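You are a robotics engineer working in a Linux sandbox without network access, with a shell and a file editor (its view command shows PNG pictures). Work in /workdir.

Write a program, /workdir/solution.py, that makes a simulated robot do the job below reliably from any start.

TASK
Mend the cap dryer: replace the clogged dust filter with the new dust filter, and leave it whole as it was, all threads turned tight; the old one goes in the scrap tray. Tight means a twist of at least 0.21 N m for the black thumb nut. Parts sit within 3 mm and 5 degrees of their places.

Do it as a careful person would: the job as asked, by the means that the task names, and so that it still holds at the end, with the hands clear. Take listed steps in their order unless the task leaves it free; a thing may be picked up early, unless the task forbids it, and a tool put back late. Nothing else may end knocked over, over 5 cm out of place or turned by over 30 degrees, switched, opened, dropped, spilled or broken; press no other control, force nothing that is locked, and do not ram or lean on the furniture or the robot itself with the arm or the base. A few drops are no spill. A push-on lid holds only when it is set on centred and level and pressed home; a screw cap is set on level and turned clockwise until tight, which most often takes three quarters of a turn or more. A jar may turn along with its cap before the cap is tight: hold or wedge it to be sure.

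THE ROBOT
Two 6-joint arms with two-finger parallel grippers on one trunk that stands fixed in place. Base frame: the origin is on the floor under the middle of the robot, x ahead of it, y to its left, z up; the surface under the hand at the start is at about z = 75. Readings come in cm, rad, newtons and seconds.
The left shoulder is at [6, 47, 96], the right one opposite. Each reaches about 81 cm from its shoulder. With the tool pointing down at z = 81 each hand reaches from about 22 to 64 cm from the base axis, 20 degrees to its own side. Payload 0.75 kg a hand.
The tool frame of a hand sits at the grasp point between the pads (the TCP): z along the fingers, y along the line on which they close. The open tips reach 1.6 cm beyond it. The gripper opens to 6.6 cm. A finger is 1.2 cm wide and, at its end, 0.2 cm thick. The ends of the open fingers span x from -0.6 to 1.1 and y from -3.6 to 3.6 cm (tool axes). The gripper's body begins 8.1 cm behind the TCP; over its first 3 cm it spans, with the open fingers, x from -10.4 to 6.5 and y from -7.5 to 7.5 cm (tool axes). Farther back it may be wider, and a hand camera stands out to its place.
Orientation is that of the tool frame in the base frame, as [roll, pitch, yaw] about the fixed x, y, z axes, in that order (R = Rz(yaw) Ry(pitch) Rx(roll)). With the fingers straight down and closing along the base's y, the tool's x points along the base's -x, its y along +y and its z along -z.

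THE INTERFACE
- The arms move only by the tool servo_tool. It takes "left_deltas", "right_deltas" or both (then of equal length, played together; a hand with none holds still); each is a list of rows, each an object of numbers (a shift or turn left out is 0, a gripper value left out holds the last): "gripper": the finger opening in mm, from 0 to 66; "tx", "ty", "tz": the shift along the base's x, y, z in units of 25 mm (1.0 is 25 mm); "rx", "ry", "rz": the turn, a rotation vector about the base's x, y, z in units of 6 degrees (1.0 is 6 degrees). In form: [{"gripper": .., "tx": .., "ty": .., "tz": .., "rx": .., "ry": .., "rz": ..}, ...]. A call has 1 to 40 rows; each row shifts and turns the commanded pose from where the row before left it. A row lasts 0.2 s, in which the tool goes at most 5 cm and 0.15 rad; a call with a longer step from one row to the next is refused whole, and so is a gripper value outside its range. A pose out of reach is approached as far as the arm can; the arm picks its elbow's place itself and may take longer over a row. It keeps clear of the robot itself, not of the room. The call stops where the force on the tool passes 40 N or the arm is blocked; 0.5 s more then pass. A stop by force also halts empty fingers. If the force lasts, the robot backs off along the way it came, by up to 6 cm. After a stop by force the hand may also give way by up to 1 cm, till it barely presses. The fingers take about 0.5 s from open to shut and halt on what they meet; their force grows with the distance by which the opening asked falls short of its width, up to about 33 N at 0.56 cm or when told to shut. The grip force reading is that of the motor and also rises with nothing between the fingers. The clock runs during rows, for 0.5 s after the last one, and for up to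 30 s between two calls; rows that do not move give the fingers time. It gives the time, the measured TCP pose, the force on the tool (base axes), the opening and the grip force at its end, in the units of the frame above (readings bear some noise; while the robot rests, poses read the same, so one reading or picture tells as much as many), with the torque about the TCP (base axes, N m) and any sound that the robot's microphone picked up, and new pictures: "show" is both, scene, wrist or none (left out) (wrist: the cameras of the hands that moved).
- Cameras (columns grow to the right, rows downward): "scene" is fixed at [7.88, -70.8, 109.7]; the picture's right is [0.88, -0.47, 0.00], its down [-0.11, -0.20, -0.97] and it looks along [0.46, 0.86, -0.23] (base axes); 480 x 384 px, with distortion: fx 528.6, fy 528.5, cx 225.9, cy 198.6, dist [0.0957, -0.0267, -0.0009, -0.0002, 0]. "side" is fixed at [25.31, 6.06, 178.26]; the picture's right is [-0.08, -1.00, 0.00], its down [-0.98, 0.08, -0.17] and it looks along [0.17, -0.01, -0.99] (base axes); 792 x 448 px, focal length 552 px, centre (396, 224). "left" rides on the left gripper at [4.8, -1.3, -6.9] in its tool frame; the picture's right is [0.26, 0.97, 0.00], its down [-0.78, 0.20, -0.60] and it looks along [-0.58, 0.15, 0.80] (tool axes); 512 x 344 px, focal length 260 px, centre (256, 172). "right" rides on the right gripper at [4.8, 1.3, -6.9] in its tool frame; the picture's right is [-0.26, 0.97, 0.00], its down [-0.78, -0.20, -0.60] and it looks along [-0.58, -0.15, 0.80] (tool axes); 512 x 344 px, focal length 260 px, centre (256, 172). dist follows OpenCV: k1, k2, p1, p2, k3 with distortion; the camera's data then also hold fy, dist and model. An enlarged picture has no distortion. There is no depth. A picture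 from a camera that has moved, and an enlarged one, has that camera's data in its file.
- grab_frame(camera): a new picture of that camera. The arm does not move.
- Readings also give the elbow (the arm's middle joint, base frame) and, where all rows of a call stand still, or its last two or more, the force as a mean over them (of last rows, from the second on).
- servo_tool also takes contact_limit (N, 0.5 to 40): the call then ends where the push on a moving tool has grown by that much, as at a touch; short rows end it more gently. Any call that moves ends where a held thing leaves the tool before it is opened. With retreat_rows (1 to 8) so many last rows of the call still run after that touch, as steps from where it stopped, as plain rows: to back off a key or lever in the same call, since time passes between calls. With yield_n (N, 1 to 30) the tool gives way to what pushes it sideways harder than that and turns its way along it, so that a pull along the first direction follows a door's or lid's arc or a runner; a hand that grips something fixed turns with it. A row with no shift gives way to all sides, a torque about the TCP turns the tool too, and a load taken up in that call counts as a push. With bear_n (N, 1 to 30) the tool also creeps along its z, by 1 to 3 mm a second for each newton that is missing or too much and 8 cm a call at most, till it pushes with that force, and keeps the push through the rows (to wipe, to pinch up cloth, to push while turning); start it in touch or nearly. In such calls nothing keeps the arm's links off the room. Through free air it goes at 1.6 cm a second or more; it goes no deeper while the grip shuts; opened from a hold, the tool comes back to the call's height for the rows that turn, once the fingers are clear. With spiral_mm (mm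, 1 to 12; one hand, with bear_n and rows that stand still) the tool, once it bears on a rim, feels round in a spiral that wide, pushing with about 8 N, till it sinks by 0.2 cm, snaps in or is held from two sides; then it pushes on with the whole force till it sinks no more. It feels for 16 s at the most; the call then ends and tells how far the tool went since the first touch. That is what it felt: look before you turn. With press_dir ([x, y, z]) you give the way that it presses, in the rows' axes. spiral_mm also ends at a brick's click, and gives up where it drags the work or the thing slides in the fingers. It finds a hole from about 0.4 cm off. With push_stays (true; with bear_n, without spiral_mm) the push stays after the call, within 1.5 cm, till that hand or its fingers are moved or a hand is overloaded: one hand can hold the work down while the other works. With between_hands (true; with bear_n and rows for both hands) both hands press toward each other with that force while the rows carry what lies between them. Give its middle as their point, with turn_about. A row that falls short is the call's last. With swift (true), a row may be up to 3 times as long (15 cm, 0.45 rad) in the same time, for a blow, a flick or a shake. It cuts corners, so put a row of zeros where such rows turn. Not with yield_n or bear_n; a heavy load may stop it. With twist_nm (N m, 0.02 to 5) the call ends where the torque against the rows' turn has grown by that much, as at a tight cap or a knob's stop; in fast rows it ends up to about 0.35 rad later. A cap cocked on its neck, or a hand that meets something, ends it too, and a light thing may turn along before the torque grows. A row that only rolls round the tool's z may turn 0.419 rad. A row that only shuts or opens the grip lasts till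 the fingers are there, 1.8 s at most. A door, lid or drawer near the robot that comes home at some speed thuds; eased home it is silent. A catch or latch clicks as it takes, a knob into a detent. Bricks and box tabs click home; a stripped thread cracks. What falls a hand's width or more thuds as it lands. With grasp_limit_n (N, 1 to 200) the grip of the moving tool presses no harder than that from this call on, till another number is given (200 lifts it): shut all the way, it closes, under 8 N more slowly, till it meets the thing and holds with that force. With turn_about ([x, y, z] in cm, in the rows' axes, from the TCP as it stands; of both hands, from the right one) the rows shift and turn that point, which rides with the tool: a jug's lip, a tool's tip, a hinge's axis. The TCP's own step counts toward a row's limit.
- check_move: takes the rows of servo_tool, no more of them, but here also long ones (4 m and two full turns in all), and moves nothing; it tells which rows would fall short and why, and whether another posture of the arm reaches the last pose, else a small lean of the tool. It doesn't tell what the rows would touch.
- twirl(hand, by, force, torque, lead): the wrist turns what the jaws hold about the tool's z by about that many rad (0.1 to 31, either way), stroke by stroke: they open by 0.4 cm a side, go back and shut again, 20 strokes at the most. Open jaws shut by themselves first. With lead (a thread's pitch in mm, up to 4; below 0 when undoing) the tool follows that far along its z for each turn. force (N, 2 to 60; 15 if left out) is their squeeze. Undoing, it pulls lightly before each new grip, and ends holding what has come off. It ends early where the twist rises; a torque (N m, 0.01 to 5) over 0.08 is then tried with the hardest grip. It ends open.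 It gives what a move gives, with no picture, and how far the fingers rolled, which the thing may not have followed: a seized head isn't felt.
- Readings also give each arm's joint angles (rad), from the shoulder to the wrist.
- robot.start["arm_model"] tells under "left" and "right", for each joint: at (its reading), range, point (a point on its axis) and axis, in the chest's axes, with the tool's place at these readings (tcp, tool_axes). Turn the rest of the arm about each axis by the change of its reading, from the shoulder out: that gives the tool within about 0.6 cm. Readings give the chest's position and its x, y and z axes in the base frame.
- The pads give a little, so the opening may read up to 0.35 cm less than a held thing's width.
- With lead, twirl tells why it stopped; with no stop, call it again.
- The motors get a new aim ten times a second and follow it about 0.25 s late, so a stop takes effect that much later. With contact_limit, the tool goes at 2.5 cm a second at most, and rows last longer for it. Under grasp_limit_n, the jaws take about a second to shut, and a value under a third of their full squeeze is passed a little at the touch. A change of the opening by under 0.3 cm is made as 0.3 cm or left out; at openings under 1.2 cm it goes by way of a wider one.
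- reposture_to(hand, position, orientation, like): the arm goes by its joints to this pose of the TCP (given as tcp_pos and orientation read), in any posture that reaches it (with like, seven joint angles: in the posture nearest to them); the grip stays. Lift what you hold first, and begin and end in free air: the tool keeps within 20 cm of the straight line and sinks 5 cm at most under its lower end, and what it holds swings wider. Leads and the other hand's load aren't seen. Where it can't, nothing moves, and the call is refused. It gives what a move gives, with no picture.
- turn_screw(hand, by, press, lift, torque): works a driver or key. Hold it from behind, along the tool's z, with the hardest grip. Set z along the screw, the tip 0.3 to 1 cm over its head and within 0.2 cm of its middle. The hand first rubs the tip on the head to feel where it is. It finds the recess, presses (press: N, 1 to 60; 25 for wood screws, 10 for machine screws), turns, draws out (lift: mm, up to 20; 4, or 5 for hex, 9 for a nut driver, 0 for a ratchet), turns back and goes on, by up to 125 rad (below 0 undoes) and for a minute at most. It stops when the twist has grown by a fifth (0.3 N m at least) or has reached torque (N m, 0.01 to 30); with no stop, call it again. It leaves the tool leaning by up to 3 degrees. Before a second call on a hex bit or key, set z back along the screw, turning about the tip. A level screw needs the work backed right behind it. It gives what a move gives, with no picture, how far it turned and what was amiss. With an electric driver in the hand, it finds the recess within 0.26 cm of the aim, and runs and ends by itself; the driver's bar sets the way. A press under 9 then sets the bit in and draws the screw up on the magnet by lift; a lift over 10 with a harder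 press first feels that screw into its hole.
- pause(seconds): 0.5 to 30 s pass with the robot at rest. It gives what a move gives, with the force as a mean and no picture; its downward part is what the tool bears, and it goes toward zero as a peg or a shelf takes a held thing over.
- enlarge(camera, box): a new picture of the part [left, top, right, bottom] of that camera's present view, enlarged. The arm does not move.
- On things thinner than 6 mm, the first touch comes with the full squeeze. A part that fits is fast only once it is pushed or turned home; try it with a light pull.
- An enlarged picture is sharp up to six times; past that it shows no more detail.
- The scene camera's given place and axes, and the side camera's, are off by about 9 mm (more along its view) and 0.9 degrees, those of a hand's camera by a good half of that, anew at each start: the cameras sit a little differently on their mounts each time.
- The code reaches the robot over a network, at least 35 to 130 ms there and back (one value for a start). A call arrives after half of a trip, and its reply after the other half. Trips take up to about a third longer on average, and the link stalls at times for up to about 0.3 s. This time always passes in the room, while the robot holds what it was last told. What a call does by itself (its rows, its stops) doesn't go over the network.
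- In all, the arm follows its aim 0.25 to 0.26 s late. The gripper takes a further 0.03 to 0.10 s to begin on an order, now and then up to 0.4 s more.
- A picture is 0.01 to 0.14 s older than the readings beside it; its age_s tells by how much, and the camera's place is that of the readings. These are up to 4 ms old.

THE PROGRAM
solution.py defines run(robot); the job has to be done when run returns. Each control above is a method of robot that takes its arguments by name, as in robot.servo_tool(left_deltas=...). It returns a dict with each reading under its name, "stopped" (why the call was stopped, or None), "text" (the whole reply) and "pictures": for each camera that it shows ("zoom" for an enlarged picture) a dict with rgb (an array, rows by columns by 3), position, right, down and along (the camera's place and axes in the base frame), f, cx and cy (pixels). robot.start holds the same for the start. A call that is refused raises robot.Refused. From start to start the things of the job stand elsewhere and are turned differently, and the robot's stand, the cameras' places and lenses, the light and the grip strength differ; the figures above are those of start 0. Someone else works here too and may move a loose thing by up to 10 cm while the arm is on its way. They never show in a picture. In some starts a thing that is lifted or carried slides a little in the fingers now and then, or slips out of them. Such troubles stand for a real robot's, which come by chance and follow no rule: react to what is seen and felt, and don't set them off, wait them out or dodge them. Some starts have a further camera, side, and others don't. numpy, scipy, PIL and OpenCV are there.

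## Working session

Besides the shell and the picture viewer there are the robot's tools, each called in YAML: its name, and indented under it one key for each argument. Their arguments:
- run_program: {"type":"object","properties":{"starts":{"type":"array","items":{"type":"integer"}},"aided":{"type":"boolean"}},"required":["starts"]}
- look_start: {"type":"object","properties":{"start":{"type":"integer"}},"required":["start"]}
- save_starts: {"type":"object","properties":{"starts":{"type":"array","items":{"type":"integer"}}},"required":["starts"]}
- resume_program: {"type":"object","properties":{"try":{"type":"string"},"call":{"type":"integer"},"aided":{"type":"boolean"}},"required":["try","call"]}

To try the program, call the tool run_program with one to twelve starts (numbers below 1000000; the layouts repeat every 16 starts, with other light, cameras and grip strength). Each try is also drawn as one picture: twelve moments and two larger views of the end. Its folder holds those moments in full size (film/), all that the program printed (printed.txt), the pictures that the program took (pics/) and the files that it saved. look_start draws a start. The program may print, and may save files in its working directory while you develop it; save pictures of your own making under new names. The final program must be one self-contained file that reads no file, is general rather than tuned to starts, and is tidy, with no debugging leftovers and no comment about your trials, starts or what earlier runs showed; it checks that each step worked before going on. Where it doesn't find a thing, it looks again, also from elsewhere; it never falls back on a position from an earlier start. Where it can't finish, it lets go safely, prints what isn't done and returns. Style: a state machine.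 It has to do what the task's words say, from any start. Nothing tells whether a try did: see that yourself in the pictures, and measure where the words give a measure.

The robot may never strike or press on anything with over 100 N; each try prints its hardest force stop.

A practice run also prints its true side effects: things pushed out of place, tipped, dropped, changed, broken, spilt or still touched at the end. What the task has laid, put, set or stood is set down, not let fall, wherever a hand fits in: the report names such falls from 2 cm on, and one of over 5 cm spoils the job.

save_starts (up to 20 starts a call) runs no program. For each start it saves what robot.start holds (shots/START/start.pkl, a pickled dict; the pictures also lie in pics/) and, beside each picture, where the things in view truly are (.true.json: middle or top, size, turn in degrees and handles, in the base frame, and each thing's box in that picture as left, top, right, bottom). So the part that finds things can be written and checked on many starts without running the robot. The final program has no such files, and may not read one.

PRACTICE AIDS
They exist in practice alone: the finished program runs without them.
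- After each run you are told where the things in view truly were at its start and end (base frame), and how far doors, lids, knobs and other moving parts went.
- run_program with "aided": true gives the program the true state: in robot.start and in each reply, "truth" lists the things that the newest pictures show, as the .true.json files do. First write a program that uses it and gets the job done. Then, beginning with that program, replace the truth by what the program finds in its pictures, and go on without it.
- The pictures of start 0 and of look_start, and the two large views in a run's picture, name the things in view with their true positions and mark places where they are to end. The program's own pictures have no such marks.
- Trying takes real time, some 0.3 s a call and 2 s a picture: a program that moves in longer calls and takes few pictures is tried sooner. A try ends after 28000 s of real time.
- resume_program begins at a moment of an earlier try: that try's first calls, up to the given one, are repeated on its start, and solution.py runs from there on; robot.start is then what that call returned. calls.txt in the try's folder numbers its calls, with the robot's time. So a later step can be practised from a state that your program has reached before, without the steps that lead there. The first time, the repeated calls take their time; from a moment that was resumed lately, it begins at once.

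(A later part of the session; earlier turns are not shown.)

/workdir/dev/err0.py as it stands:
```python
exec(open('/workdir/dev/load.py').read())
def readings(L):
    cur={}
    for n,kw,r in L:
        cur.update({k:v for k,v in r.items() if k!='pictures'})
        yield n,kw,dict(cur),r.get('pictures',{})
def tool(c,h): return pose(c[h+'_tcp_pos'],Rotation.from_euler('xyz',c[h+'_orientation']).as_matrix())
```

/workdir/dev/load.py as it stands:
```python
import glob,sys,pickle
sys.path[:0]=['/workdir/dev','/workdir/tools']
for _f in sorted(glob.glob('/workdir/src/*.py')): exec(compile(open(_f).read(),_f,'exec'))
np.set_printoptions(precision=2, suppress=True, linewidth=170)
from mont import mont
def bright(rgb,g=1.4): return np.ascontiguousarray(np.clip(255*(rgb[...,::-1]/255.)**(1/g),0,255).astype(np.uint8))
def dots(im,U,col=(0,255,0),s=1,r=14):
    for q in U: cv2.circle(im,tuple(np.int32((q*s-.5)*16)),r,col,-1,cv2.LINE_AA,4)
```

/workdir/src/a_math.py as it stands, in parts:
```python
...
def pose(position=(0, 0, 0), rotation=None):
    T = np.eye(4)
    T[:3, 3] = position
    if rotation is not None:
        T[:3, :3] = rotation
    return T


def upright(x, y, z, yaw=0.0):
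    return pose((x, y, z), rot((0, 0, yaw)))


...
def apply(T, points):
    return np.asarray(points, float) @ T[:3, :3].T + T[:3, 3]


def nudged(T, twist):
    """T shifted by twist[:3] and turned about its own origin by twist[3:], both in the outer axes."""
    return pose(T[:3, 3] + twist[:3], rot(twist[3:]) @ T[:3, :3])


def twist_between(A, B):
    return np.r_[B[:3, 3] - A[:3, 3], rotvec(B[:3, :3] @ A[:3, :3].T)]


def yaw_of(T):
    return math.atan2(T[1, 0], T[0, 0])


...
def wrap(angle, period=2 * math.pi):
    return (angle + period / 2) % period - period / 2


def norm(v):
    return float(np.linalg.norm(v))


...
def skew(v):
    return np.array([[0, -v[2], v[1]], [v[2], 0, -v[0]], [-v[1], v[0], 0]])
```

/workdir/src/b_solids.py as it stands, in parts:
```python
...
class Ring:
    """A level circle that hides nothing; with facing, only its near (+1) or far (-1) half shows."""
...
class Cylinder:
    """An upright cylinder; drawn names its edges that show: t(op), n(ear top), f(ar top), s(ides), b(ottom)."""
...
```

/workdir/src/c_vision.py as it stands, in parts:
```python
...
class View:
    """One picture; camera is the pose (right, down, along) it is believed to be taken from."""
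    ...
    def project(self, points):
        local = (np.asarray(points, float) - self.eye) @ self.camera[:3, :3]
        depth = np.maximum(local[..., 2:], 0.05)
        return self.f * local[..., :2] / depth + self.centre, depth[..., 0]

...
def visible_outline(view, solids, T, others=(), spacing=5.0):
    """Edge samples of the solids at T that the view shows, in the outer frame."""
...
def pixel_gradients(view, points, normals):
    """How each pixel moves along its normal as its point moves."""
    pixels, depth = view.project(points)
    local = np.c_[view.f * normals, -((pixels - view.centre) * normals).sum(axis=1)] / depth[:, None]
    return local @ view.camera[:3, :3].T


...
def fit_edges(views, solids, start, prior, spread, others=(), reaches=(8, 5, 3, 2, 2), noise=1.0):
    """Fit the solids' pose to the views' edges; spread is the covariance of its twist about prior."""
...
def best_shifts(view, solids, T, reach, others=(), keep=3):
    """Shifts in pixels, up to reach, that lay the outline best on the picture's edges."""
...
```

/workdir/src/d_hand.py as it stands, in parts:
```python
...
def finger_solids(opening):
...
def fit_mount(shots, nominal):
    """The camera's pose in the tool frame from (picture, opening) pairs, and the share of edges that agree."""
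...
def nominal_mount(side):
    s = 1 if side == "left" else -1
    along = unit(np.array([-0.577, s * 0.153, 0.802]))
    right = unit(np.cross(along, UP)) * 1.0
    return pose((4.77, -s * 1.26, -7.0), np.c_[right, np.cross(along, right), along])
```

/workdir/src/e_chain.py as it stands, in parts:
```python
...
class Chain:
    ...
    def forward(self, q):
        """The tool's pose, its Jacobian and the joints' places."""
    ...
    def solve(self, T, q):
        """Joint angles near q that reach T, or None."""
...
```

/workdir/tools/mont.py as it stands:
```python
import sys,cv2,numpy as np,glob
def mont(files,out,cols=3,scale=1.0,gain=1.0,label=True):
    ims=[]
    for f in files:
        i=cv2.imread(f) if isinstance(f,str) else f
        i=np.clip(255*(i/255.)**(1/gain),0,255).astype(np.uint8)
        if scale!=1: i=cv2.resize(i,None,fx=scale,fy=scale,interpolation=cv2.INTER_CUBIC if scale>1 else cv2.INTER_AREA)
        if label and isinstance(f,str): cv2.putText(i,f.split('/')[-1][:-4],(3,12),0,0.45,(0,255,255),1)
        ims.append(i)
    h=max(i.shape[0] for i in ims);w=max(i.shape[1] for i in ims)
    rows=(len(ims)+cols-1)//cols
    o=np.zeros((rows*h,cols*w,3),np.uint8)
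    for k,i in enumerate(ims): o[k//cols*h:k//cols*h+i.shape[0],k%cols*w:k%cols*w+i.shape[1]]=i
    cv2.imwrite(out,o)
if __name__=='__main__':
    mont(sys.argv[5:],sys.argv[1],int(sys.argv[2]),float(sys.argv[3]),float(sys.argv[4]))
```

```bash
cd /workdir; cat > /tmp/a.py <<'E'
exec(open('/workdir/dev/err0.py').read())
for run,h in (('003_start7','left'),('008_start8','left')):
    LL=pickle.load(open(f'runs/{run}/log.pkl','rb'));L=list(readings(LL));st=LL[0][2]
    ch=Chain(st['arm_model'][h],pose(st['chest position'],np.array(st['chest axes']).T))
    C=tool(L[0][2],h); q0=ch.home; qc0=q0; k=0
    for n,kw,c,p in L[1:]:
        if n!='servo_tool' or h+'_deltas' not in kw: continue
        for r in kw[h+'_deltas']: C=nudged(C,np.r_[[r[k]*2.5 for k in('tx','ty','tz')],[np.radians(r[k]*6) for k in ('rx','ry','rz')]])
        T=tool(c,h); q=ch.solve(T,np.array(c[h+'_joint angles'])[MOVING]); qc=ch.solve(C,q)
        J=ch.forward(q)[1]; F=np.r_[c[h+'_contact_force'],np.array(c[h+'_moment'])*100]
        k+=1
        if k<34: print(np.int32((qc-qc0)*1000),np.int32((q-q0)*1000),np.int32((qc-q)*1000),-J.T@F/100)
        q0=q;qc0=qc
    print()
E
python3 /tmp/a.py
```

```text
[ 0 -1  2  0 -1  0] [ 0 -2  3  3 -1 -1] [ 1  0  0 -4  0  1] [ 0.01  0.09  0.55  0.05  0.21 -0.01]
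[0 0 0 0 0 0] [0 0 0 0 0 0] [ 1  0  0 -4  0  1] [ 0.02  0.29  0.55  0.07  0.1  -0.05]
[  0  -2 -63   0  66   0] [  0   1 -54  -1  62   0] [  0  -3 -10  -2   4   0] [ 0.09 -1.4  -2.3   0.14 -0.69  0.01]
[0 0 0 0 0 0] [0 0 0 0 0 0] [  0  -2 -10  -2   3   0] [-0.06 -1.41 -2.31  0.04 -0.7  -0.01]
[0 0 0 0 0 0] [ 0  0 -1  0  0  0] [ 0 -3 -8 -2  3  0] [ 0.08 -1.01 -1.46  0.08 -0.28 -0.04]
[-1  2 -3  0  0 -1] [ 0 -1  0  0  0  0] [  0   1 -12  -3   4   0] [-0.15 -1.28 -2.49 -0.03 -0.85 -0.02]
[-1  3 -3  0  0 -1] [ 0  1 -7  0  2  0] [-1  3 -8 -3  2 -1] [-0.36 -0.85 -2.39 -0.11 -1.12  0.02]
[-1  2 -3  0  0 -1] [ 0  0 -6 -1  2  0] [-3  6 -5 -2  0 -3] [-0.17 -0.7  -2.81 -0.14 -1.41  0.  ]
[-1  2 -3  0  0 -1] [ 0  2 -5  0  1  0] [-4  7 -4 -1  0 -4] [-0.23 -0.51 -2.89 -0.19 -1.61 -0.02]
[-1  2 -3  0  0 -1] [ 0  2 -1  0  1  0] [-5  7 -6 -1  0 -5] [-0.08 -0.63 -2.82 -0.12 -1.63 -0.02]
[ 1 -2  3  0  0  1] [ 0  1 -1  0  0  0] [-3  2 -1 -1  0 -3] [-0.44 -0.26 -1.77 -0.33 -1.   -0.04]
[ 1 -2  3  0  0  1] [0 0 0 0 0 0] [-2  0  2 -1 -1 -2] [-0.12  0.06  0.02 -0.15 -0.1  -0.02]
[ 1 -2  3  0  0  1] [0 0 0 0 0 0] [-1 -3  6 -1 -2 -1] [-0.1   0.14  0.12 -0.13 -0.09  0.  ]
[ 1 -2  3  0  0  1] [0 0 3 0 0 0] [ 0 -5  6 -1 -3  0] [ 0.02  0.76  2.14 -0.06  0.95  0.02]
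[ 1 -2  3  0  0  1] [0 0 0 0 1 0] [ 0 -8 10 -1 -5  0] [0.13 0.54 2.39 0.01 1.25 0.02]
[ 0  0  6  0 -6  0] [ 0 -1  9  0 -6  0] [ 0 -7  7  0 -5  0] [ 0.19  0.68  2.76  0.06  1.39 -0.01]
[ 0  0  6  0 -6  0] [ 0  0  5  1 -6  0] [ 1 -6  8 -1 -5  1] [ 0.02  0.73  2.27 -0.05  1.02  0.01]
[ 0  0  6  0 -6  0] [ 0  1  2  0 -4  0] [ 1 -7 12 -1 -7  1] [0.38 0.77 2.38 0.12 1.08 0.01]
[ 0  0  6  0 -6  0] [ 0  0  6  0 -8  0] [ 0 -7 11  0 -6  0] [ 0.05  0.69  2.41 -0.02  1.13  0.02]
[ 0  0  6  0 -6  0] [ 0  0  5  0 -6  0] [ 0 -6 13  0 -6  0] [-0.13  0.36  2.08 -0.11  1.1  -0.04]
[ 0  0 -6  0  6  0] [1 0 0 0 1 1] [-1 -7  7  0 -1  0] [-0.    0.45  1.68 -0.04  1.04  0.02]
[ 0  0 -6  0  6  0] [ 0 -1  2  0  4  0] [-1 -6 -1 -1  0 -1] [ 0.1  -1.37 -2.01  0.02 -0.48 -0.01]
[ 0  0 -6  0  6  0] [ 0  0 -1  1  5  0] [ 0 -6 -5 -2  1  0] [ 0.29 -1.44 -1.95  0.09 -0.37  0.01]
[ 0  0 -6  0  6  0] [ 0  0 -6 -1  5  0] [ 0 -7 -6  0  3  0] [ 0.04 -1.75 -2.44 -0.03 -0.56  0.02]
[ 0  0 -6  0  6  0] [ 0  0 -8  0  8  0] [-1 -7 -3  0  1 -1] [-0.19 -1.27 -2.15 -0.16 -0.63 -0.03]
[-4 -3  4  0  0 -4] [-1  0  0 -1  0 -1] [-4 -9  1  0  0 -4] [-0.03 -0.5   0.18 -0.07  0.45 -0.05]
[-4 -3  4  0  0 -4] [-6  0 -1  0  1 -6] [ -2 -13   6   0  -1  -2] [-0.42 -0.91 -0.44 -0.24  0.43 -0.03]
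[-4 -3  4  0  0 -4] [-4  0  1  1 -1 -4] [ -2 -15   9  -1  -1  -2] [-0.06 -0.5   1.27 -0.13  1.35 -0.05]
[ 4  3 -4  0  0  4] [0 0 0 0 0 0] [  1 -12   5  -1   0   1] [ 0.28  0.06  1.53  0.07  1.06 -0.02]
[ 4  3 -4  0  0  4] [ 4  0 -1 -1  1  4] [ 2 -9  2  0  0  2] [ 0.38 -1.16 -0.89  0.17  0.22 -0.02]
[ 4  3 -4  0  0  4] [2 0 0 0 0 2] [ 4 -6 -1  0  0  4] [ 0.13 -0.76 -1.16  0.04 -0.34  0.02]
[ 4  3 -4  0  0  4] [5 0 0 0 0 5] [ 2 -3 -5  0  0  2] [-0.02 -1.06 -1.87 -0.07 -0.63  0.  ]
[ -57  156 -213    0   56  -57] [ -52  148 -210    1   55  -50] [-1  5 -8 -1  1 -3] [-0.13 -0.81 -2.98 -0.13 -1.76 -0.02]

[ -1 -18  99   2 -96   1] [  0   0  88  -1 -90   0] [ -2 -17  11   4  -6   1] [ 0.03 -0.06  3.52  0.02  2.63 -0.03]
[0 0 0 0 0 0] [-1 -1  3  2 -2  0] [  0 -16   7   1  -4   1] [ 0.36 -0.27  2.22  0.28  2.02 -0.02]
[0 0 0 0 0 0] [-1 -1  1  2  0  0] [  1 -15   6  -1  -3   1] [ 0.29 -0.02  2.42  0.21  2.01 -0.03]
[0 0 0 0 0 0] [-1 -1  0  0  1  0] [  2 -13   6  -2  -4   1] [-0.09 -0.9   0.33  0.03  0.94  0.  ]
[   -3   -41   132    51  -307 -1081] [   -5   -38   126    65  -297 -1087] [  4 -17  12 -15 -14   7] [0.   0.45 3.12 0.   1.94 0.03]
[  0  -1 -48   0  49   2] [ -1   1 -31   3  41  -1] [  6 -19  -4 -20  -6  12] [ 0.26 -1.75 -1.25  0.23  0.1   0.04]
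[  0   1  48   0 -49  -2] [  0   0  29  -1 -37   0] [  6 -18  14 -17 -19  10] [ 0.15 -0.18  2.96  0.04  2.13  0.03]
[  98  183 -309  -80  275 1046] [ 105  149 -269  -98  246 1055] [  0  15 -25   0  10   1] [-0.01 -0.93 -3.49 -0.15 -2.29 -0.01]
[  -41   256  -259  -147   153 -1935] [  -47   287  -311  -127   204 -1935] [  5 -15  27 -20 -39   1] [ 0.55 -1.34 -3.7  -0.16 -2.94 -0.01]
[  27   37 -134   13   36  260] [  29   29 -117    7   22  257] [  3  -7  10 -14 -25   5] [ 0.02 -2.07 -3.39 -0.21 -2.36 -0.04]
[   2 -278  340  107 -129 1329] [   3 -263  339  101 -145 1331] [  2 -21  10  -7  -8   2] [0.2  0.28 3.95 0.27 3.13 0.  ]
[  0   9 -64   0  55  -2] [  1   0 -48   0  48   1] [  1 -12  -5  -8  -1  -1] [-0.01 -1.55 -2.13 -0.11 -0.89 -0.04]
[  0  -9  64   0 -55   2] [  0  -1  46   0 -45   0] [  1 -19  11  -8 -10   2] [0.08 0.63 3.75 0.09 2.75 0.01]
[-115  286 -308  158   56  -25] [-113  248 -269  147   36  -19] [  0  17 -28   1   8  -4] [-0.26 -1.62 -3.98  0.13 -3.05 -0.04]
[ -73 -265  363   -7 -184 -966] [ -79 -219  318   10 -153 -972] [  6 -28  16 -16 -22   1] [0.53 0.4  3.81 0.11 2.95 0.01]
[ 228  105 -156 -176   90  884] [ 232   68 -126 -179   65  881] [  1   8 -12 -13   2   4] [ 0.2  -1.29 -3.71 -0.11 -2.55 -0.02]
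[ -112   121  -189    98   108 -1226] [ -112   149  -235    97   151 -1217] [  1 -18  33 -12 -40  -5] [-0.25 -1.56 -3.95  0.06 -3.13 -0.  ]
[  0  16 -79   0  62   1] [  0  20 -86   1  64  -1] [  2 -23  41 -13 -41  -2] [-0.31 -2.29 -4.49  0.04 -3.53 -0.02]
[  0 -16  79   0 -62  -1] [  0   3  70   0 -59   0] [  3 -43  50 -14 -45  -3] [ 0.23  1.58  4.27  0.13  3.5  -0.03]
[  53 -172  187  -43  -56 1237] [  54 -192  226  -49  -97 1231] [  1 -23  10  -9  -3   2] [0.15 0.65 4.15 0.   3.49 0.01]
[ -137  -117   274   118  -168 -1203] [ -140  -108   257   122  -142 -1197] [  4 -33  28 -13 -30  -3] [ 0.17  0.33  3.67 -0.08  2.81 -0.02]
[ -26  142 -271   28   94   40] [ -27  123 -265   28   96   33] [  5 -14  22 -13 -32   3] [-0.36 -1.1  -3.62  0.22 -2.69  0.02]
[ 444  108 -205 -427  221 1505] [ 454   84 -164 -432  178 1506] [ -3  10 -17  -8  10   3] [ 1.03 -1.45 -3.84 -0.24 -3.04  0.02]
[  0  21 -88  -5  63 -21] [  0  18 -82  -6  60 -14] [ -4  14 -23  -7  13  -3] [ 0.84 -1.76 -3.73 -0.27 -2.91 -0.01]
[  0 -21  88   5 -63  21] [  0   2  72   1 -57  13] [ -4 -10  -7  -3   7   3] [-0.85  1.18  3.65  0.24  3.01 -0.02]
[-360   -7   -9  435   -1  -91] [-366  -11  -33  427   17  -76] [  2  -5  16   4 -12 -11] [-0.84 -1.91 -4.21 -0.   -3.18 -0.02]
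[   54  -296   588  -138  -403 -1202] [   51  -276   586  -112  -389 -1214] [  5 -26  18 -22 -26   1] [ 0.34 -0.14  3.46  0.06  2.61 -0.02]
[ 108  -56   28  -96 -110  954] [ 115  -63   41 -107 -133  950] [ -1 -19   5 -10  -3   5] [-0.1   0.37  3.59  0.06  2.4   0.02]
[ 114  211 -414  -86  355  709] [ 120  191 -403 -102  352  719] [-7  1 -4  4  0 -4] [ 0.31 -1.88 -4.09 -0.34 -2.67  0.02]
[  0  13 -72  -1  57 -11] [  0  10 -71   0  55  -9] [-7  4 -6  3  1 -6] [ 0.41 -1.29 -3.83 -0.17 -2.86 -0.02]
[  0 -13  72   1 -57  11] [  0   0  66  -1 -56   9] [ -8 -10   0   6   0  -5] [-0.02  1.04  3.12  0.31  2.21 -0.01]
[ -31  -64  197   36 -174   45] [ -24  -53  192   30 -166   53] [-15 -21   4  13  -7 -13] [-0.38 -0.19  3.54  0.17  2.95  0.04]
[-319  183 -318  402  243 -366] [-330  142 -284  406  222 -368] [ -3  19 -29   9  13 -11] [-0.13 -1.65 -3.8   0.42 -2.72 -0.04]
```

```bash
cd /workdir; cat > src/f_arm.py <<'E'
# ---------------------------------------------------------------- one arm

FRICTION_BAND = np.array([0.003, 0.011, 0.009, 0.002, 0.004, 0.003])   # how far each joint trails its command


def tool_at(point, heading, lean=0.0):
    """The tool with its finger tips about point. Its camera lies towards heading, and it leans that way."""
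    c, s = math.cos(heading), math.sin(heading)
    R = np.array([[c, s, 0], [s, -c, 0], [0, 0, -1.0]]) @ rot((0, -lean, 0))
    return pose(np.asarray(point, float) - R @ TIP_FRAME[:3, 3], R)


def row_of(twist, opening=None):
    row = dict(zip(("tx", "ty", "tz", "rx", "ry", "rz"), map(float, np.r_[twist[:3] / 2.5, np.degrees(twist[3:]) / 6])))
    if opening is not None:
        row["gripper"] = float(np.clip(10 * opening, 0, 66))
    return row


class Arm:
    """Moves the tool to true poses: the readings are corrected by the estimated joint offsets."""

    def __init__(self, robot, side):
        self.robot, self.side = robot, side
        chest = pose(robot.start["chest position"], np.array(robot.start["chest axes"], float).T)
        self.chain = Chain(robot.start["arm_model"][side], chest)
        self.mount = nominal_mount(side)
        self.offsets = np.zeros(6)
        self.slack = np.zeros(6)
        self.travel = np.zeros(6)
        self.q = self.chain.home
        self.load = None
        self.take_readings(robot.start)

    def take_readings(self, reply):
        def read(name):
            return np.array(reply[self.side + "_" + name], float)

        self.reading = pose(read("tcp_pos"), Rotation.from_euler("xyz", read("orientation")).as_matrix())
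        q = read("joint angles")[MOVING]
        T, self.jacobian, _ = self.chain.forward(q)
        q = q + np.clip(np.linalg.lstsq(self.jacobian, twist_between(T, self.reading), rcond=1e-4)[0], -0.005, 0.005)
        self.travel += np.abs(q - self.q)
        self.q, self.opening, self.force = q, float(read("gripper_width")), read("contact_force")
        self.moment, self.squeeze = read("moment"), float(read("finger_force"))

    @property
    def T(self):
        return self.chain.forward(self.q + self.offsets)[0]

    @property
    def tips(self):
        return apply(self.T, TIP_FRAME[:3, 3])

    def call(self, name, **arguments):
        reply = getattr(self.robot, name)(**arguments)
        self.take_readings(reply)
        return reply

    def play(self, twists, opening=None, **options):
        """Run rows, and keep track of where each joint stands within its friction band."""
        for k in range(0, len(twists), 40):
            part, before, command = twists[k:k + 40], self.q, self.reading
            reply = self.call("servo_tool", **{self.side + "_deltas": [row_of(t, opening) for t in part]}, **options)
            for twist in part:
                command = nudged(command, twist)
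            moved = self.q - before
            lag = np.linalg.lstsq(self.jacobian, twist_between(self.reading, command), rcond=1e-4)[0]
            self.slack = np.where(np.abs(moved) > 0.0025, np.sign(moved) * FRICTION_BAND,
                                  np.clip(self.slack + lag, -FRICTION_BAND, FRICTION_BAND))
            if reply["stopped"]:
                self.slack = np.zeros(6)
                break
        return reply

    def joints_for(self, T):
        """True joint angles that reach T within the joints' ranges, or None."""
        away = T[:2, 3] - self.chain.shoulder[:2]
        turn = np.sign(self.chain.axes[0, 2]) * math.atan2(away[1], away[0])
        roll = np.sign(self.chain.axes[5, 2]) * wrap(yaw_of(T) - math.atan2(-away[1], -away[0]))
        q = self.chain.solve(T, [turn, 0.3, 1.3, 0.0, 1.4, roll])
        if q is None:
            return None
        q[5] = wrap(q[5])
        inside = (q > self.chain.limits[:, 0] + 0.06) & (q < self.chain.limits[:, 1] - 0.06)
        return q if inside.all() else None

    def path(self, q_goal, speed):
        """Poses from here to the joint angles q_goal; the wrist goes straight."""
        q0 = self.q + self.offsets
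        (A, _, a), (B, _, b) = self.chain.forward(q0), self.chain.forward(q_goal)
        turn = np.abs(q_goal - q0)[3:].max() + abs(q_goal[0] - q0[0])
        n = max(1, math.ceil(max(norm(B[:3, 3] - A[:3, 3]) / speed, turn / 0.12 if turn > 1.2 else
                                 norm(twist_between(A, B)[3:]) / 0.11)))
        poses = [A]
        for share in np.arange(1, n + 1) / n:
            T, _, joints = self.chain.forward(q0 + share * (q_goal - q0))
            poses.append(pose(a[4] + share * (b[4] - a[4]) + T[:3, 3] - joints[4], T[:3, :3]))
        return poses

    def move(self, T, speed=3.0, opening=None, **options):
        """One move to the true pose T, allowing for the joints' friction."""
        q_goal = self.chain.solve(T, self.q + self.offsets) if norm(twist_between(self.T, T)[3:]) < 0.3 else None
        q_goal = self.joints_for(T) if q_goal is None else q_goal
        if q_goal is None:
            raise Trouble("a pose is out of the %s arm's reach" % self.side)
        step = q_goal - self.offsets - self.q
        wanted = np.where(np.abs(step) > 0.0008, np.sign(step) * FRICTION_BAND, self.slack)
        A, B = self.chain.forward(self.q + self.slack)[0], self.chain.forward(self.q + step + wanted)[0]
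        poses = self.path(q_goal, speed)
        first, last = twist_between(poses[0], A), twist_between(poses[-1], B)
        poses = [nudged(P, first + (last - first) * k / (len(poses) - 1)) for k, P in enumerate(poses)]
        return self.play([twist_between(P, Q) for P, Q in zip(poses, poses[1:])], opening, **options)

    def miss(self, T):
        return twist_between(self.T, T)

    def settle(self, T, within=0.08, tries=6, speed=3.0, opening=None, **options):
        """Move to T until the tool is within that distance of it."""
        reply = None
        for _ in range(tries):
            reply = self.move(T, speed, opening, **options)
            miss = self.miss(T)
            if reply["stopped"] or (norm(miss[:3]) < within and norm(miss[3:]) < 0.008 + 0.05 * within):
                break
        return reply

    def grip(self, opening, force=None, rows=1):
        options = {} if force is None else {"grasp_limit_n": force}
        return self.play([np.zeros(6)] * rows, opening, **options)

    def view_of(self, picture):
        T = self.T
        return View(picture, T @ self.mount, [(finger_solids(self.opening), T @ TIP_FRAME)])

    def look(self):
        self.play([np.zeros(6)])
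        return self.view_of(self.robot.grab_frame(camera=self.side)["pictures"][self.side])

    def look_closer(self, view, point, radius):
        """An enlarged picture of the ball of that radius about point."""
        pixel, depth = view.project(point)
        half = np.clip(view.f * radius / depth, view.size[1] / 12, view.size[1] / 2) * view.size / view.size[1]
        middle = np.clip(pixel, half, view.size - half)
        box = [int(round(v)) for v in np.r_[middle - half, middle + half]]
        return self.view_of(self.robot.enlarge(camera=self.side, box=box)["pictures"]["zoom"])

    def calibrate(self):
        """Find how the camera sits, from the fingers at two openings."""
        shots = []
        for opening in (3.0, 6.6):
            self.grip(opening)
            self.play([np.zeros(6)])
            shots.append((self.robot.grab_frame(camera=self.side)["pictures"][self.side], self.opening))
        self.mount, share = fit_mount(shots, nominal_mount(self.side))
        return share


class Trouble(Exception):
    """A step that can't go on as it is."""
E
cat > src/g_belief.py <<'E'
# ---------------------------------------------------------------- what is believed of the dryer's place and the arms' offsets


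class Belief:
    """A Kalman filter over both arms' joint offsets and the dryer's x, y, z and yaw."""

    def __init__(self, arms):
        self.arms, self.dryer = arms, None
        self.P = np.diag(np.array([0.015, 0.02, 0.02, 0.02, 0.04, 0.03] * 2 + [1.5, 1.5, 0.3, 0.1]) ** 2)

    def block(self, arm):
        k = 6 * self.arms.index(arm)
        return slice(k, k + 6)

    def loosen(self, shift, turn):
        self.P[12:, 12:] += np.diag([shift ** 2, shift ** 2, 0, turn ** 2])

    def slopes(self, arm, point):
        """How a thing at point seems to shift and turn as the arm's offsets change."""
        block = self.block(arm)
        self.P[block, block] += np.diag(np.minimum(0.005 * arm.travel, 0.004) ** 2)
        arm.travel = np.zeros(6)
        carry = np.eye(6)
        carry[:3, 3:] = -skew(point - arm.T[:3, 3])
        H = np.zeros((6, 16))
        H[:, block] = -carry @ arm.jacobian
        return H

    def sight(self, arm, views, solids, others=(), search=0, least=0.45):
        """Fit the dryer in the views and take that in. Gives the fit, or None where it doesn't agree."""
        H = self.slopes(arm, self.dryer[:3, 3])
        H[[0, 1, 2, 5], [12, 13, 14, 15]] = 1
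        S = H @ self.P @ H.T + np.diag([0.02] * 3 + [0.001] * 3) ** 2
        fit = find_pose(views, solids, self.dryer, S, others, search)
        if fit.share < least or fit.count < 25:
            return None
        change = self.P @ H.T @ np.linalg.solve(S, twist_between(self.dryer, fit.T))
        gain = fit.information @ np.linalg.inv(S @ fit.information + np.eye(6))
        self.P -= self.P @ H.T @ gain @ H @ self.P
        self.P = (self.P + self.P.T) / 2
        for each in self.arms:
            each.offsets = each.offsets + change[self.block(each)]
        self.dryer = nudged(self.dryer, np.r_[change[12:15], 0, 0, change[15]])
        for view in views:
            view.camera = arm.T @ arm.mount
            view.screens = [(view.screens[0][0], arm.T @ TIP_FRAME)]
        return fit


def find_pose(views, solids, prior, spread, others=(), search=0):
    """Fit the solids near prior; with search, also from the best shifts of up to so many pixels."""
    view, starts = views[0], [prior]
    if search:
        points = visible_outline(view, solids, prior, others)[:, :3]
        middle = points.mean(axis=0) if len(points) else prior[:3, 3]
        g = pixel_gradients(view, np.array([middle, middle]), np.eye(2))
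        J = np.c_[g, np.cross(middle - prior[:3, 3], g)]
        gain = spread @ J.T @ np.linalg.inv(J @ spread @ J.T)
        starts += [nudged(prior, gain @ shift) for shift in best_shifts(view, solids, prior, search, others)]
    fits = [fit_edges(views[:1], solids, start, prior, spread, others) for start in starts]
    best = max(fits, key=lambda fit: fit.count * fit.share)
    if len(views) > 1:
        best = fit_edges(views, solids, best.T, prior, spread, others, reaches=(6, 4, 3, 2))
    return best
E
cat > dev/rec.py <<'E'
class Rec:
    """robot wrapper that logs"""
    def __init__(s,robot):
        s.r=robot; s.start=robot.start; s.Refused=robot.Refused; s.log=[('start',{},robot.start)]; s.truth={}; s.take(robot.start); s.n=0
    def take(s,r):
        seen={}
        for t in r.get('truth',[]): seen.setdefault(t['name'],[]).append(t)
        s.truth.update(seen)
        if 't' in r: s.t=r['t']
    def __getattr__(s,name):
        def f(**kw):
            r=getattr(s.r,name)(**kw); s.n+=1; s.log.append((name,kw,r)); s.take(r); return r
        return f
    def save(s): pickle.dump(s.log,open('log.pkl','wb'))
def show(name,view,things,g=1.5):
    im=bright(view.rgb,g); s=1.5; im=cv2.resize(im,None,fx=s,fy=s,interpolation=cv2.INTER_CUBIC)
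    for k,(sol,T) in enumerate(things):
        rows=visible_outline(view,sol,T,things[:k]+things[k+1:],spacing=7)
        if len(rows): dots(im,view.project(rows[:,:3])[0],[(0,255,0),(0,0,255),(255,0,255),(0,255,255)][k%4],s,12)
    cv2.imwrite(name+'.png',im)
def keep_state(rec,arms,B,extra=None):
    st=dict(n=rec.n,arms=[{k:v for k,v in a.__dict__.items() if k not in('robot','load')} for a in arms],P=B.P,D=B.dryer,extra=extra)
    for a in st['arms']: a['chain']=dict(a['chain'].__dict__)
    pickle.dump(st,open(f'state.pkl','wb')); print('STATE at call',rec.n)
def load_state(rec,path):
    st=pickle.load(open(path,'rb')); arms=[]
    for d in st['arms']:
        a=Arm.__new__(Arm); a.__dict__.update(d); c=Chain.__new__(Chain); c.__dict__.update(d['chain']); a.chain=c; a.robot=rec; a.load=None; arms.append(a)
    B=Belief(arms); B.P=st['P']; B.dryer=st['D']; rec.n=st['n']
    return arms,B,st['extra']
def wrap_run(body):
    def run(robot):
        sys.stdout=open('log.txt','w',buffering=1)
        rec=Rec(robot)
        try: body(rec)
        except Exception:
            import traceback; traceback.print_exc(file=sys.stdout)
        rec.save()
    return run
def fmt(e): return '%s %s'%(np.round(e[:3],2),np.round(np.degrees(e[3:]),1))
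E
cat > solution.py <<'E'
exec(open('/workdir/dev/load.py').read()); exec(open('/workdir/dev/rec.py').read())
BASE=[Box(10.5,5.75,0.25,5.5,0.7)]
HOOD=[Cylinder(4.2,5.5,12.5,drawn='sb'),Cylinder(1.85,12.5,19,drawn=''),Box(9.7,1.5,5.5,6.0,drawn='top')]
NUTS=[Cylinder(1.4,6.3,7.4,8.2),Cylinder(1.4,6.3,7.4,-8.2)]
CAGE=[Ring(7.7,13.9),Cylinder(1.0,19.3,21.2,drawn='fs')]
def body(rec):
    L,R=arms=[Arm(rec,'left'),Arm(rec,'right')]; B=Belief(arms)
    t=rec.truth['dryer base'][0]; B.dryer=upright(*t['centre'][:2],75.8,np.radians(t['yaw']))
    R.move(tool_at((28,-30,105),np.pi)); print(L.calibrate())
    c=B.dryer[:3,3]; hd=math.atan2(*(L.chain.shoulder[:2]-c[:2])[::-1]); u=np.array([np.cos(hd),np.sin(hd),0])
    M=BASE+HOOD+NUTS+CAGE
    for k,(T,w) in enumerate([(tool_at(c+u*4+26*UP,hd+.6),.3),(tool_at(c+u*2+25*UP,hd-.6),.3),(tool_at(c+23*UP,hd),.05)]):
        for i in range(5):
            L.move(T); print(rec.n,fmt(L.miss(T)),L.slack*1000)
            if norm(L.miss(T)[:3])<w: break
        v=L.look(); f=B.sight(L,[v],M,search=30); print(f.share,f.count,np.degrees(L.offsets),B.dryer[:3,3],np.degrees(yaw_of(B.dryer))); show(f'o{k}',v,[(M,B.dryer)])
    z=L.look_closer(v,c+20*UP,4); show('o3',z,[(M,B.dryer)])
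    c=B.dryer[:3,3]
    T=tool_at(c+19.8*UP,hd)
    for i in range(5):
        L.move(T,1.0,opening=3.4); print(rec.n,fmt(L.miss(T)),L.slack*1000,L.force)
        if norm(L.miss(T)[:3])<.05: break
    r=L.grip(0); print(L.opening,L.squeeze,L.force,fmt(L.miss(T)))
    v=L.look(); show('o4',v,[(M,B.dryer)])
    for i in range(8):
        r=L.play([np.array([0,0,.35,0,0,0])]*2); print(L.tips,L.force,L.opening,r['stopped'])
    v=L.look(); show('o5',v,[(BASE+HOOD+NUTS,B.dryer)]); print(rec.truth['dome cage'])
    rec.grab_frame(camera='scene')
    keep_state(rec,arms,B)
run=wrap_run(body)
E
```

```text
(no output)
```

run_program:
  starts: [4]
  aided: true

```text
start 4: the program ran to its end; ended at 35 s after 41 calls; force stops 0; side effects: dryer dome is still touched; picture: runs/009_start4/film.png
truly, at the start (base frame, cm): dryer base middle [34.0, 10.4, 81.5], turned -103.0 degrees; dust filter middle [29.4, 32.5, 77.0], turned 156.0 degrees; air hood middle [34.0, 10.4, 88.0], turned -103.0 degrees; dome cage middle [34.0, 10.4, 93.1], turned -103.0 degrees; black thumb nut middle [35.9, 18.4, 82.5], turned -103.0 degrees; black thumb nut middle [32.2, 2.4, 82.5], turned -103.0 degrees; dryer scrap top [46.4, -11.9, 76.2], turned -90.0 degrees; cap dryer board middle [36.6, 12.6, 75.4], turned -90.0 degrees; scrap tray middle [46.4, -11.9, 77.0], turned -90.0 degrees; cap dryer leaflet middle [70.8, 7.0, 88.3], turned -91.0 degrees; box lid middle [51.3, 60.8, 85.0], turned -88.0 degrees
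truly, at the end (base frame, cm): dryer base middle [34.0, 10.4, 81.5], turned -103.0 degrees; dust filter middle [29.4, 32.5, 77.0], turned 156.0 degrees; air hood middle [34.0, 10.4, 88.0], turned -103.0 degrees; dome cage middle [34.2, 10.3, 98.2], turned -103.0 degrees; black thumb nut middle [35.9, 18.4, 82.5], turned -103.0 degrees; black thumb nut middle [32.2, 2.4, 82.5], turned -103.0 degrees; dryer scrap top [46.4, -11.9, 76.2], turned -90.0 degrees; cap dryer board middle [36.6, 12.6, 75.4], turned -90.0 degrees; cap brush middle [45.9, -32.8, 76.6], turned -62.0 degrees; scrap tray middle [46.4, -11.9, 77.0], turned -90.0 degrees; lint roller roll middle [47.2, -50.7, 77.6], turned to 0.0 degrees (shut 0.0, open 360.0); cap dryer leaflet middle [70.8, 7.0, 88.3], turned -91.0 degrees; lint roller middle [46.5, -55.8, 77.6], turned 82.0 degrees
truly, parts that move: lint roller roll turns from 0 (shut) to 360 (open) degrees: 0 at the start, 0 to 0 on the way, 0 at the end
```

```bash
cd /workdir; cat runs/009_start4/log.txt; python3 tools/mont.py v/a.png 3 0.8 1 runs/009_start4/o?.png
```

```text
1.0
8 [-0.04 -0.06  0.31] [-0.3 -0.2  0.1] [ 3. 11. -9. -2.  4. -3.]
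9 [-0.13  0.06 -0.19] [-0.  -0.1  0.1] [  3. -11.  -9.  -2.   4.   3.]
0.6964285714285714 156 [-0.18  0.04  0.07  1.73  0.54  0.18] [33.56 10.05 75.79] -104.48779925947613
12 [-0.01  0.22  0.16] [ 0.3 -1.5 -0.2] [ 3. 11. -9. -2. -4. -3.]
0.6826347305389222 114 [-0.12  0.03  0.08  1.73  0.55  1.15] [33.58 10.07 75.79] -103.5129515552176
15 [ 0.1  -0.13  0.05] [-0.6  0.2  0.2] [ 3. 11. -9. -2. -4.  3.]
16 [-0.08  0.05  0.06] [-0.1  0.2 -0.2] [-3. 11. -9.  2. -4.  3.]
17 [ 0.13 -0.15  0.26] [-0.5 -0.6  0.3] [ -2.13 -11.     9.     2.     4.    -3.  ]
18 [ 0.02  0.13 -0.17] [ 0.2  0.4 -0.3] [  3. -11.  -9.  -2.  -4.   3.]
19 [-0.01 -0.25  0.02] [-0.1 -0.2  0.2] [-3. 11.  9.  2.  4. -3.]
0.7 105 [-0.11  0.18 -0.07  1.72  0.57  1.36] [33.63 10.03 75.77] -103.30912239126225
23 [ 0.21  0.17 -0.11] [ 0.2 -0.1 -0. ] [ 3. 11.  9.  2. -4.  3.] [ 0.6 -2.2  4.1]
24 [-0.1  -0.14  0.31] [-0.4 -0.1 -0.2] [-3.   11.    9.   -2.   -2.28 -3.  ] [-4.7  5.6 -1.9]
25 [-0.13  0.19 -0.11] [0.2 0.1 0.2] [  3.   -11.    -9.     1.54   4.    -3.  ] [ 0.6 -1.  -4.7]
26 [ 0.05  0.02 -0.12] [ 0.2  0.1 -0.1] [  2.02 -11.     9.     1.28  -4.     3.  ] [ 8.5 -9.1  1.5]
27 [ 0.06 -0.02 -0.08] [ 0.1  0.1 -0.1] [-3.   11.   -9.    0.98  4.   -3.  ] [-3.8  5.8 -1.3]
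2.01 32.7 [-2.1  3.   1.2] [ 0.05 -0.02 -0.08] [ 0.1  0.1 -0.1]
[33.61 10.02 96.19] [-7.5  7.4 -3.9] 2.01 None
[33.58 10.09 96.61] [-4.   6.2 -4.6] 2.01 None
[33.64 10.1  97.14] [-3.8  5.5 -5.6] 2.01 None
[33.67 10.09 97.81] [-4.7  4.3 -5.3] 2.01 None
[33.69 10.05 98.5 ] [-3.7  4.6 -5.6] 2.01 None
[33.72  9.97 99.23] [-3.   4.1 -4.2] 2.01 None
[33.72 10.03 99.92] [-3.5  4.8 -5. ] 2.01 None
[ 33.74   9.95 100.77] [-4.9  6.9 -4.9] 2.01 None
[{'name': 'dome cage', 'centre': [34.2, 10.3, 98.2], 'size': [15.4, 15.4, 7.8], 'yaw': -103.0, 'tilt': 0, 'foot_top_z': [94.2, 102.2]}]
STATE at call 41
```

View /workdir/v/a.png

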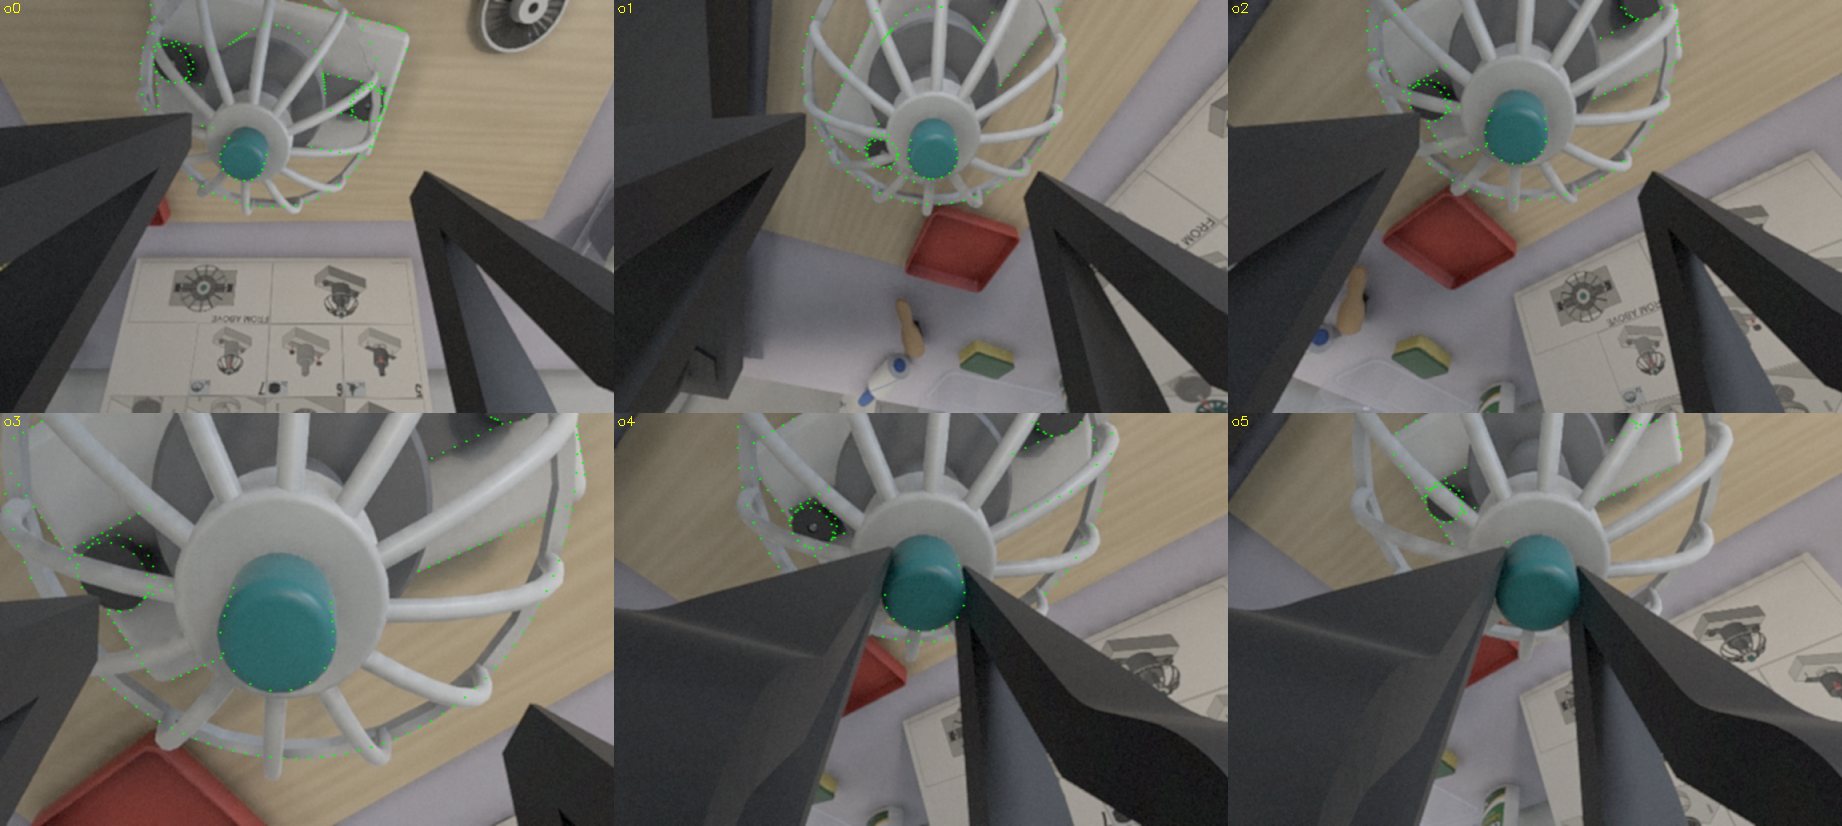

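```bash
cd /workdir; cat > dev/hdr.py <<'E'
exec(open('/workdir/dev/load.py').read()); exec(open('/workdir/dev/rec.py').read())
BASE=[Box(10.5,5.75,0.25,5.5,0.7)]
HOOD=[Cylinder(4.2,5.5,12.5,drawn='tsb'),Cylinder(1.85,12.5,19,drawn='s'),Box(9.7,1.5,5.5,6.0,drawn='top')]
NUTS=[Cylinder(1.4,6.3,7.4,8.2),Cylinder(1.4,6.3,7.4,-8.2)]
CAGE=[Ring(7.7,13.9),Cylinder(1.0,19.3,21.2,drawn='fs')]
def heading(A,p): return math.atan2(*(A.chain.shoulder[:2]-np.asarray(p)[:2])[::-1])
def uv(h): return np.array([np.cos(h),np.sin(h),0])
def brief(r,h): return {k.replace(h+'_',''):v for k,v in r.items() if k not in('text','pictures','truth') and not k.startswith(('chest','left' if h=='right' else 'right')) and 'elbow' not in k}
E
cat > solution.py <<'E'
exec(open('/workdir/dev/hdr.py').read())
def body(rec):
    arms,B,_=load_state(rec,'/workdir/runs/009_start4/state.pkl'); L,R=arms
    L.move(tool_at(L.tips+2*UP,heading(L,L.tips)))
    p=np.array([45,33,102.5]); L.move(tool_at(p,heading(L,p)))
    p[2]=75.8+6.4+1.2; L.move(tool_at(p,heading(L,p)))
    for i in range(7):
        r=L.play([np.array([0,0,-.3,0,0,0])]); print(L.tips,L.force,r['stopped'])
    L.grip(3); 
    for by in (1.0,2.0,-4.0):
        r=L.call('twirl',hand='left',by=by,lead=1*np.sign(by)); print(brief(r,'left'))
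    L.grip(6.6); L.move(tool_at(p+18*UP,heading(L,p)))
    c=B.dryer[:3,3]; hd=heading(L,c); M=BASE+HOOD+NUTS
    for k,(dh,d,z,lean) in enumerate([(.6,5,23,0),(-.6,5,23,0),(.7,14,15,.3),(-.6,14,12,.4),(0,14,10,.5)]):
        L.move(tool_at(c+uv(hd+dh)*d+z*UP,hd+dh,lean))
        v=L.look(); f=B.sight(L,[v],M,search=10); print(f and (f.share,f.count),np.degrees(L.offsets),B.dryer[:3,3],np.degrees(yaw_of(B.dryer))); show(f'o{k}',v,[(M,B.dryer)])
        if k>1:
            z=L.look_closer(v,apply(B.dryer,(-8.2,0,6.5)),2.5); show(f'z{k}',z,[(M,B.dryer)],2)
    keep_state(rec,arms,B)
run=wrap_run(body)
E
```

```text
(no output)
```

resume_program:
  try: "009_start4"
  call: 41
  aided: true

```text
start 4: the program ran to its end; ended at 159 s after 34 calls; force stops 0; side effects: none; picture: runs/010_start4/film.png
truly, at the start (base frame, cm): dryer base middle [34.0, 10.4, 81.5], turned -103.0 degrees; dust filter middle [29.4, 32.5, 77.0], turned 156.0 degrees; air hood middle [34.0, 10.4, 88.0], turned -103.0 degrees; dome cage middle [34.0, 10.4, 93.1], turned -103.0 degrees; black thumb nut middle [35.9, 18.4, 82.5], turned -103.0 degrees; black thumb nut middle [32.2, 2.4, 82.5], turned -103.0 degrees; dryer scrap top [46.4, -11.9, 76.2], turned -90.0 degrees; cap dryer board middle [36.6, 12.6, 75.4], turned -90.0 degrees; scrap tray middle [46.4, -11.9, 77.0], turned -90.0 degrees; cap dryer leaflet middle [70.8, 7.0, 88.3], turned -91.0 degrees; box lid middle [51.3, 60.8, 85.0], turned -88.0 degrees
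truly, at the end (base frame, cm): dryer base middle [34.0, 10.4, 81.5], turned -103.0 degrees; dust filter middle [29.4, 32.5, 77.0], turned 156.0 degrees; air hood middle [34.0, 10.4, 88.0], turned -103.0 degrees; dome cage middle [59.2, 38.0, 78.6], turned 93.0 degrees; black thumb nut middle [35.9, 18.4, 82.5], turned -103.0 degrees; black thumb nut middle [32.2, 2.4, 82.5], turned -103.0 degrees; dryer scrap top [46.4, -11.9, 76.2], turned -90.0 degrees; cap dryer board middle [36.6, 12.6, 75.4], turned -90.0 degrees; cap brush middle [45.9, -32.8, 76.6], turned -62.0 degrees; scrap tray middle [46.4, -11.9, 77.0], turned -90.0 degrees; lint roller roll middle [47.2, -50.7, 77.6], turned to 0.0 degrees (shut 0.0, open 360.0); lint roller middle [46.5, -55.8, 77.6], turned 82.0 degrees
truly, parts that move: lint roller roll turns from 0 (shut) to 360 (open) degrees: 0 at the start, 0 to 0 on the way, 0 at the end
```

```bash
cd /workdir; d=$(ls -d runs/010*); cat $d/log.txt; python3 tools/mont.py v/a.png 3 0.8 1 $d/o?.png $d/z?.png; tail -3 $d/calls.txt
```

```text
[44.67 33.07 83.01] [1.5 0.3 3.2] None
[44.69 33.06 82.77] [ 1.3 -0.5  3.3] None
[44.7  33.02 82.52] [ 2.2 -0.6  3.4] None
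[44.69 33.03 82.31] [ 0.6 -0.2  5.7] None
[44.73 32.95 82.22] [-1.   0.  10.7] None
[44.83 32.94 82.2 ] [-0.8  0.4 16.5] None
[44.93 32.89 82.2 ] [-2.7  0.9 20.9] None
{'stopped': None, 't': 59.7, 'tcp_pos': [45.21, 33.32, 83.4], 'orientation': [3.13, -0.016, 1.763], 'contact_force': [0.2, 0.1, 0.4], 'mean force': [-0.3, 0.28, 0.19], 'moment': [-0.03, 0.05, 0.03], 'gripper_width': 3.27, 'finger_force': 0.1, 'joint angles': [0.346, 0.407, 0.0, 1.799, -0.026, 0.934, -1.019], 'fingers rolled': 0.995, 'strokes': 2}
{'stopped': 'the grip shut on nothing', 't': 126.3, 'tcp_pos': [45.39, 33.11, 82.65], 'orientation': [-3.138, -0.026, 0.857], 'contact_force': [4.0, -2.0, -2.4], 'mean force': [3.3, -1.32, -1.8], 'moment': [0.06, 0.15, 0.02], 'gripper_width': 6.14, 'finger_force': 13.9, 'joint angles': [0.351, 0.426, 0.0, 1.798, -0.035, 0.911, -1.913], 'fingers rolled': 1.85, 'strokes': 4}
{'stopped': 'the jaws are shut, and hold nothing', 't': 128.3, 'tcp_pos': [45.31, 33.13, 82.71], 'orientation': [-3.133, -0.023, 0.856], 'contact_force': [-4.8, 1.0, -1.8], 'mean force': [-3.87, 1.27, -2.69], 'moment': [-0.18, -0.24, 0.02], 'gripper_width': 6.01, 'finger_force': 15.6, 'joint angles': [0.351, 0.426, 0.0, 1.796, -0.031, 0.92, -1.916], 'fingers rolled': 0.0, 'strokes': 0}
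(0.7647058823529411, 182) [-0.11  0.13  0.02  1.73  0.53  1.45] [33.62 10.03 75.75] -103.26466409825768
(0.7300613496932515, 119) [-0.11  0.08  0.04  1.75  0.51  1.63] [33.62 10.03 75.75] -103.09789702157353
(0.7092511013215859, 161) [-0.12  0.09  0.28  1.76  0.25  1.93] [33.64 10.02 75.6 ] -102.91210833189827
(0.673469387755102, 165) [-0.1  -0.04  0.21  2.    0.28  1.67] [33.59 10.01 75.69] -102.94400062895498
(0.6693548387096774, 166) [-0.14 -0.09  0.26  1.97  0.35  1.5 ] [33.56 10.01 75.71] -103.06402655233418
STATE at call 75
73 159.1 s servo_tool
74 159.1 s grab_frame
75 159.4 s enlarge
```

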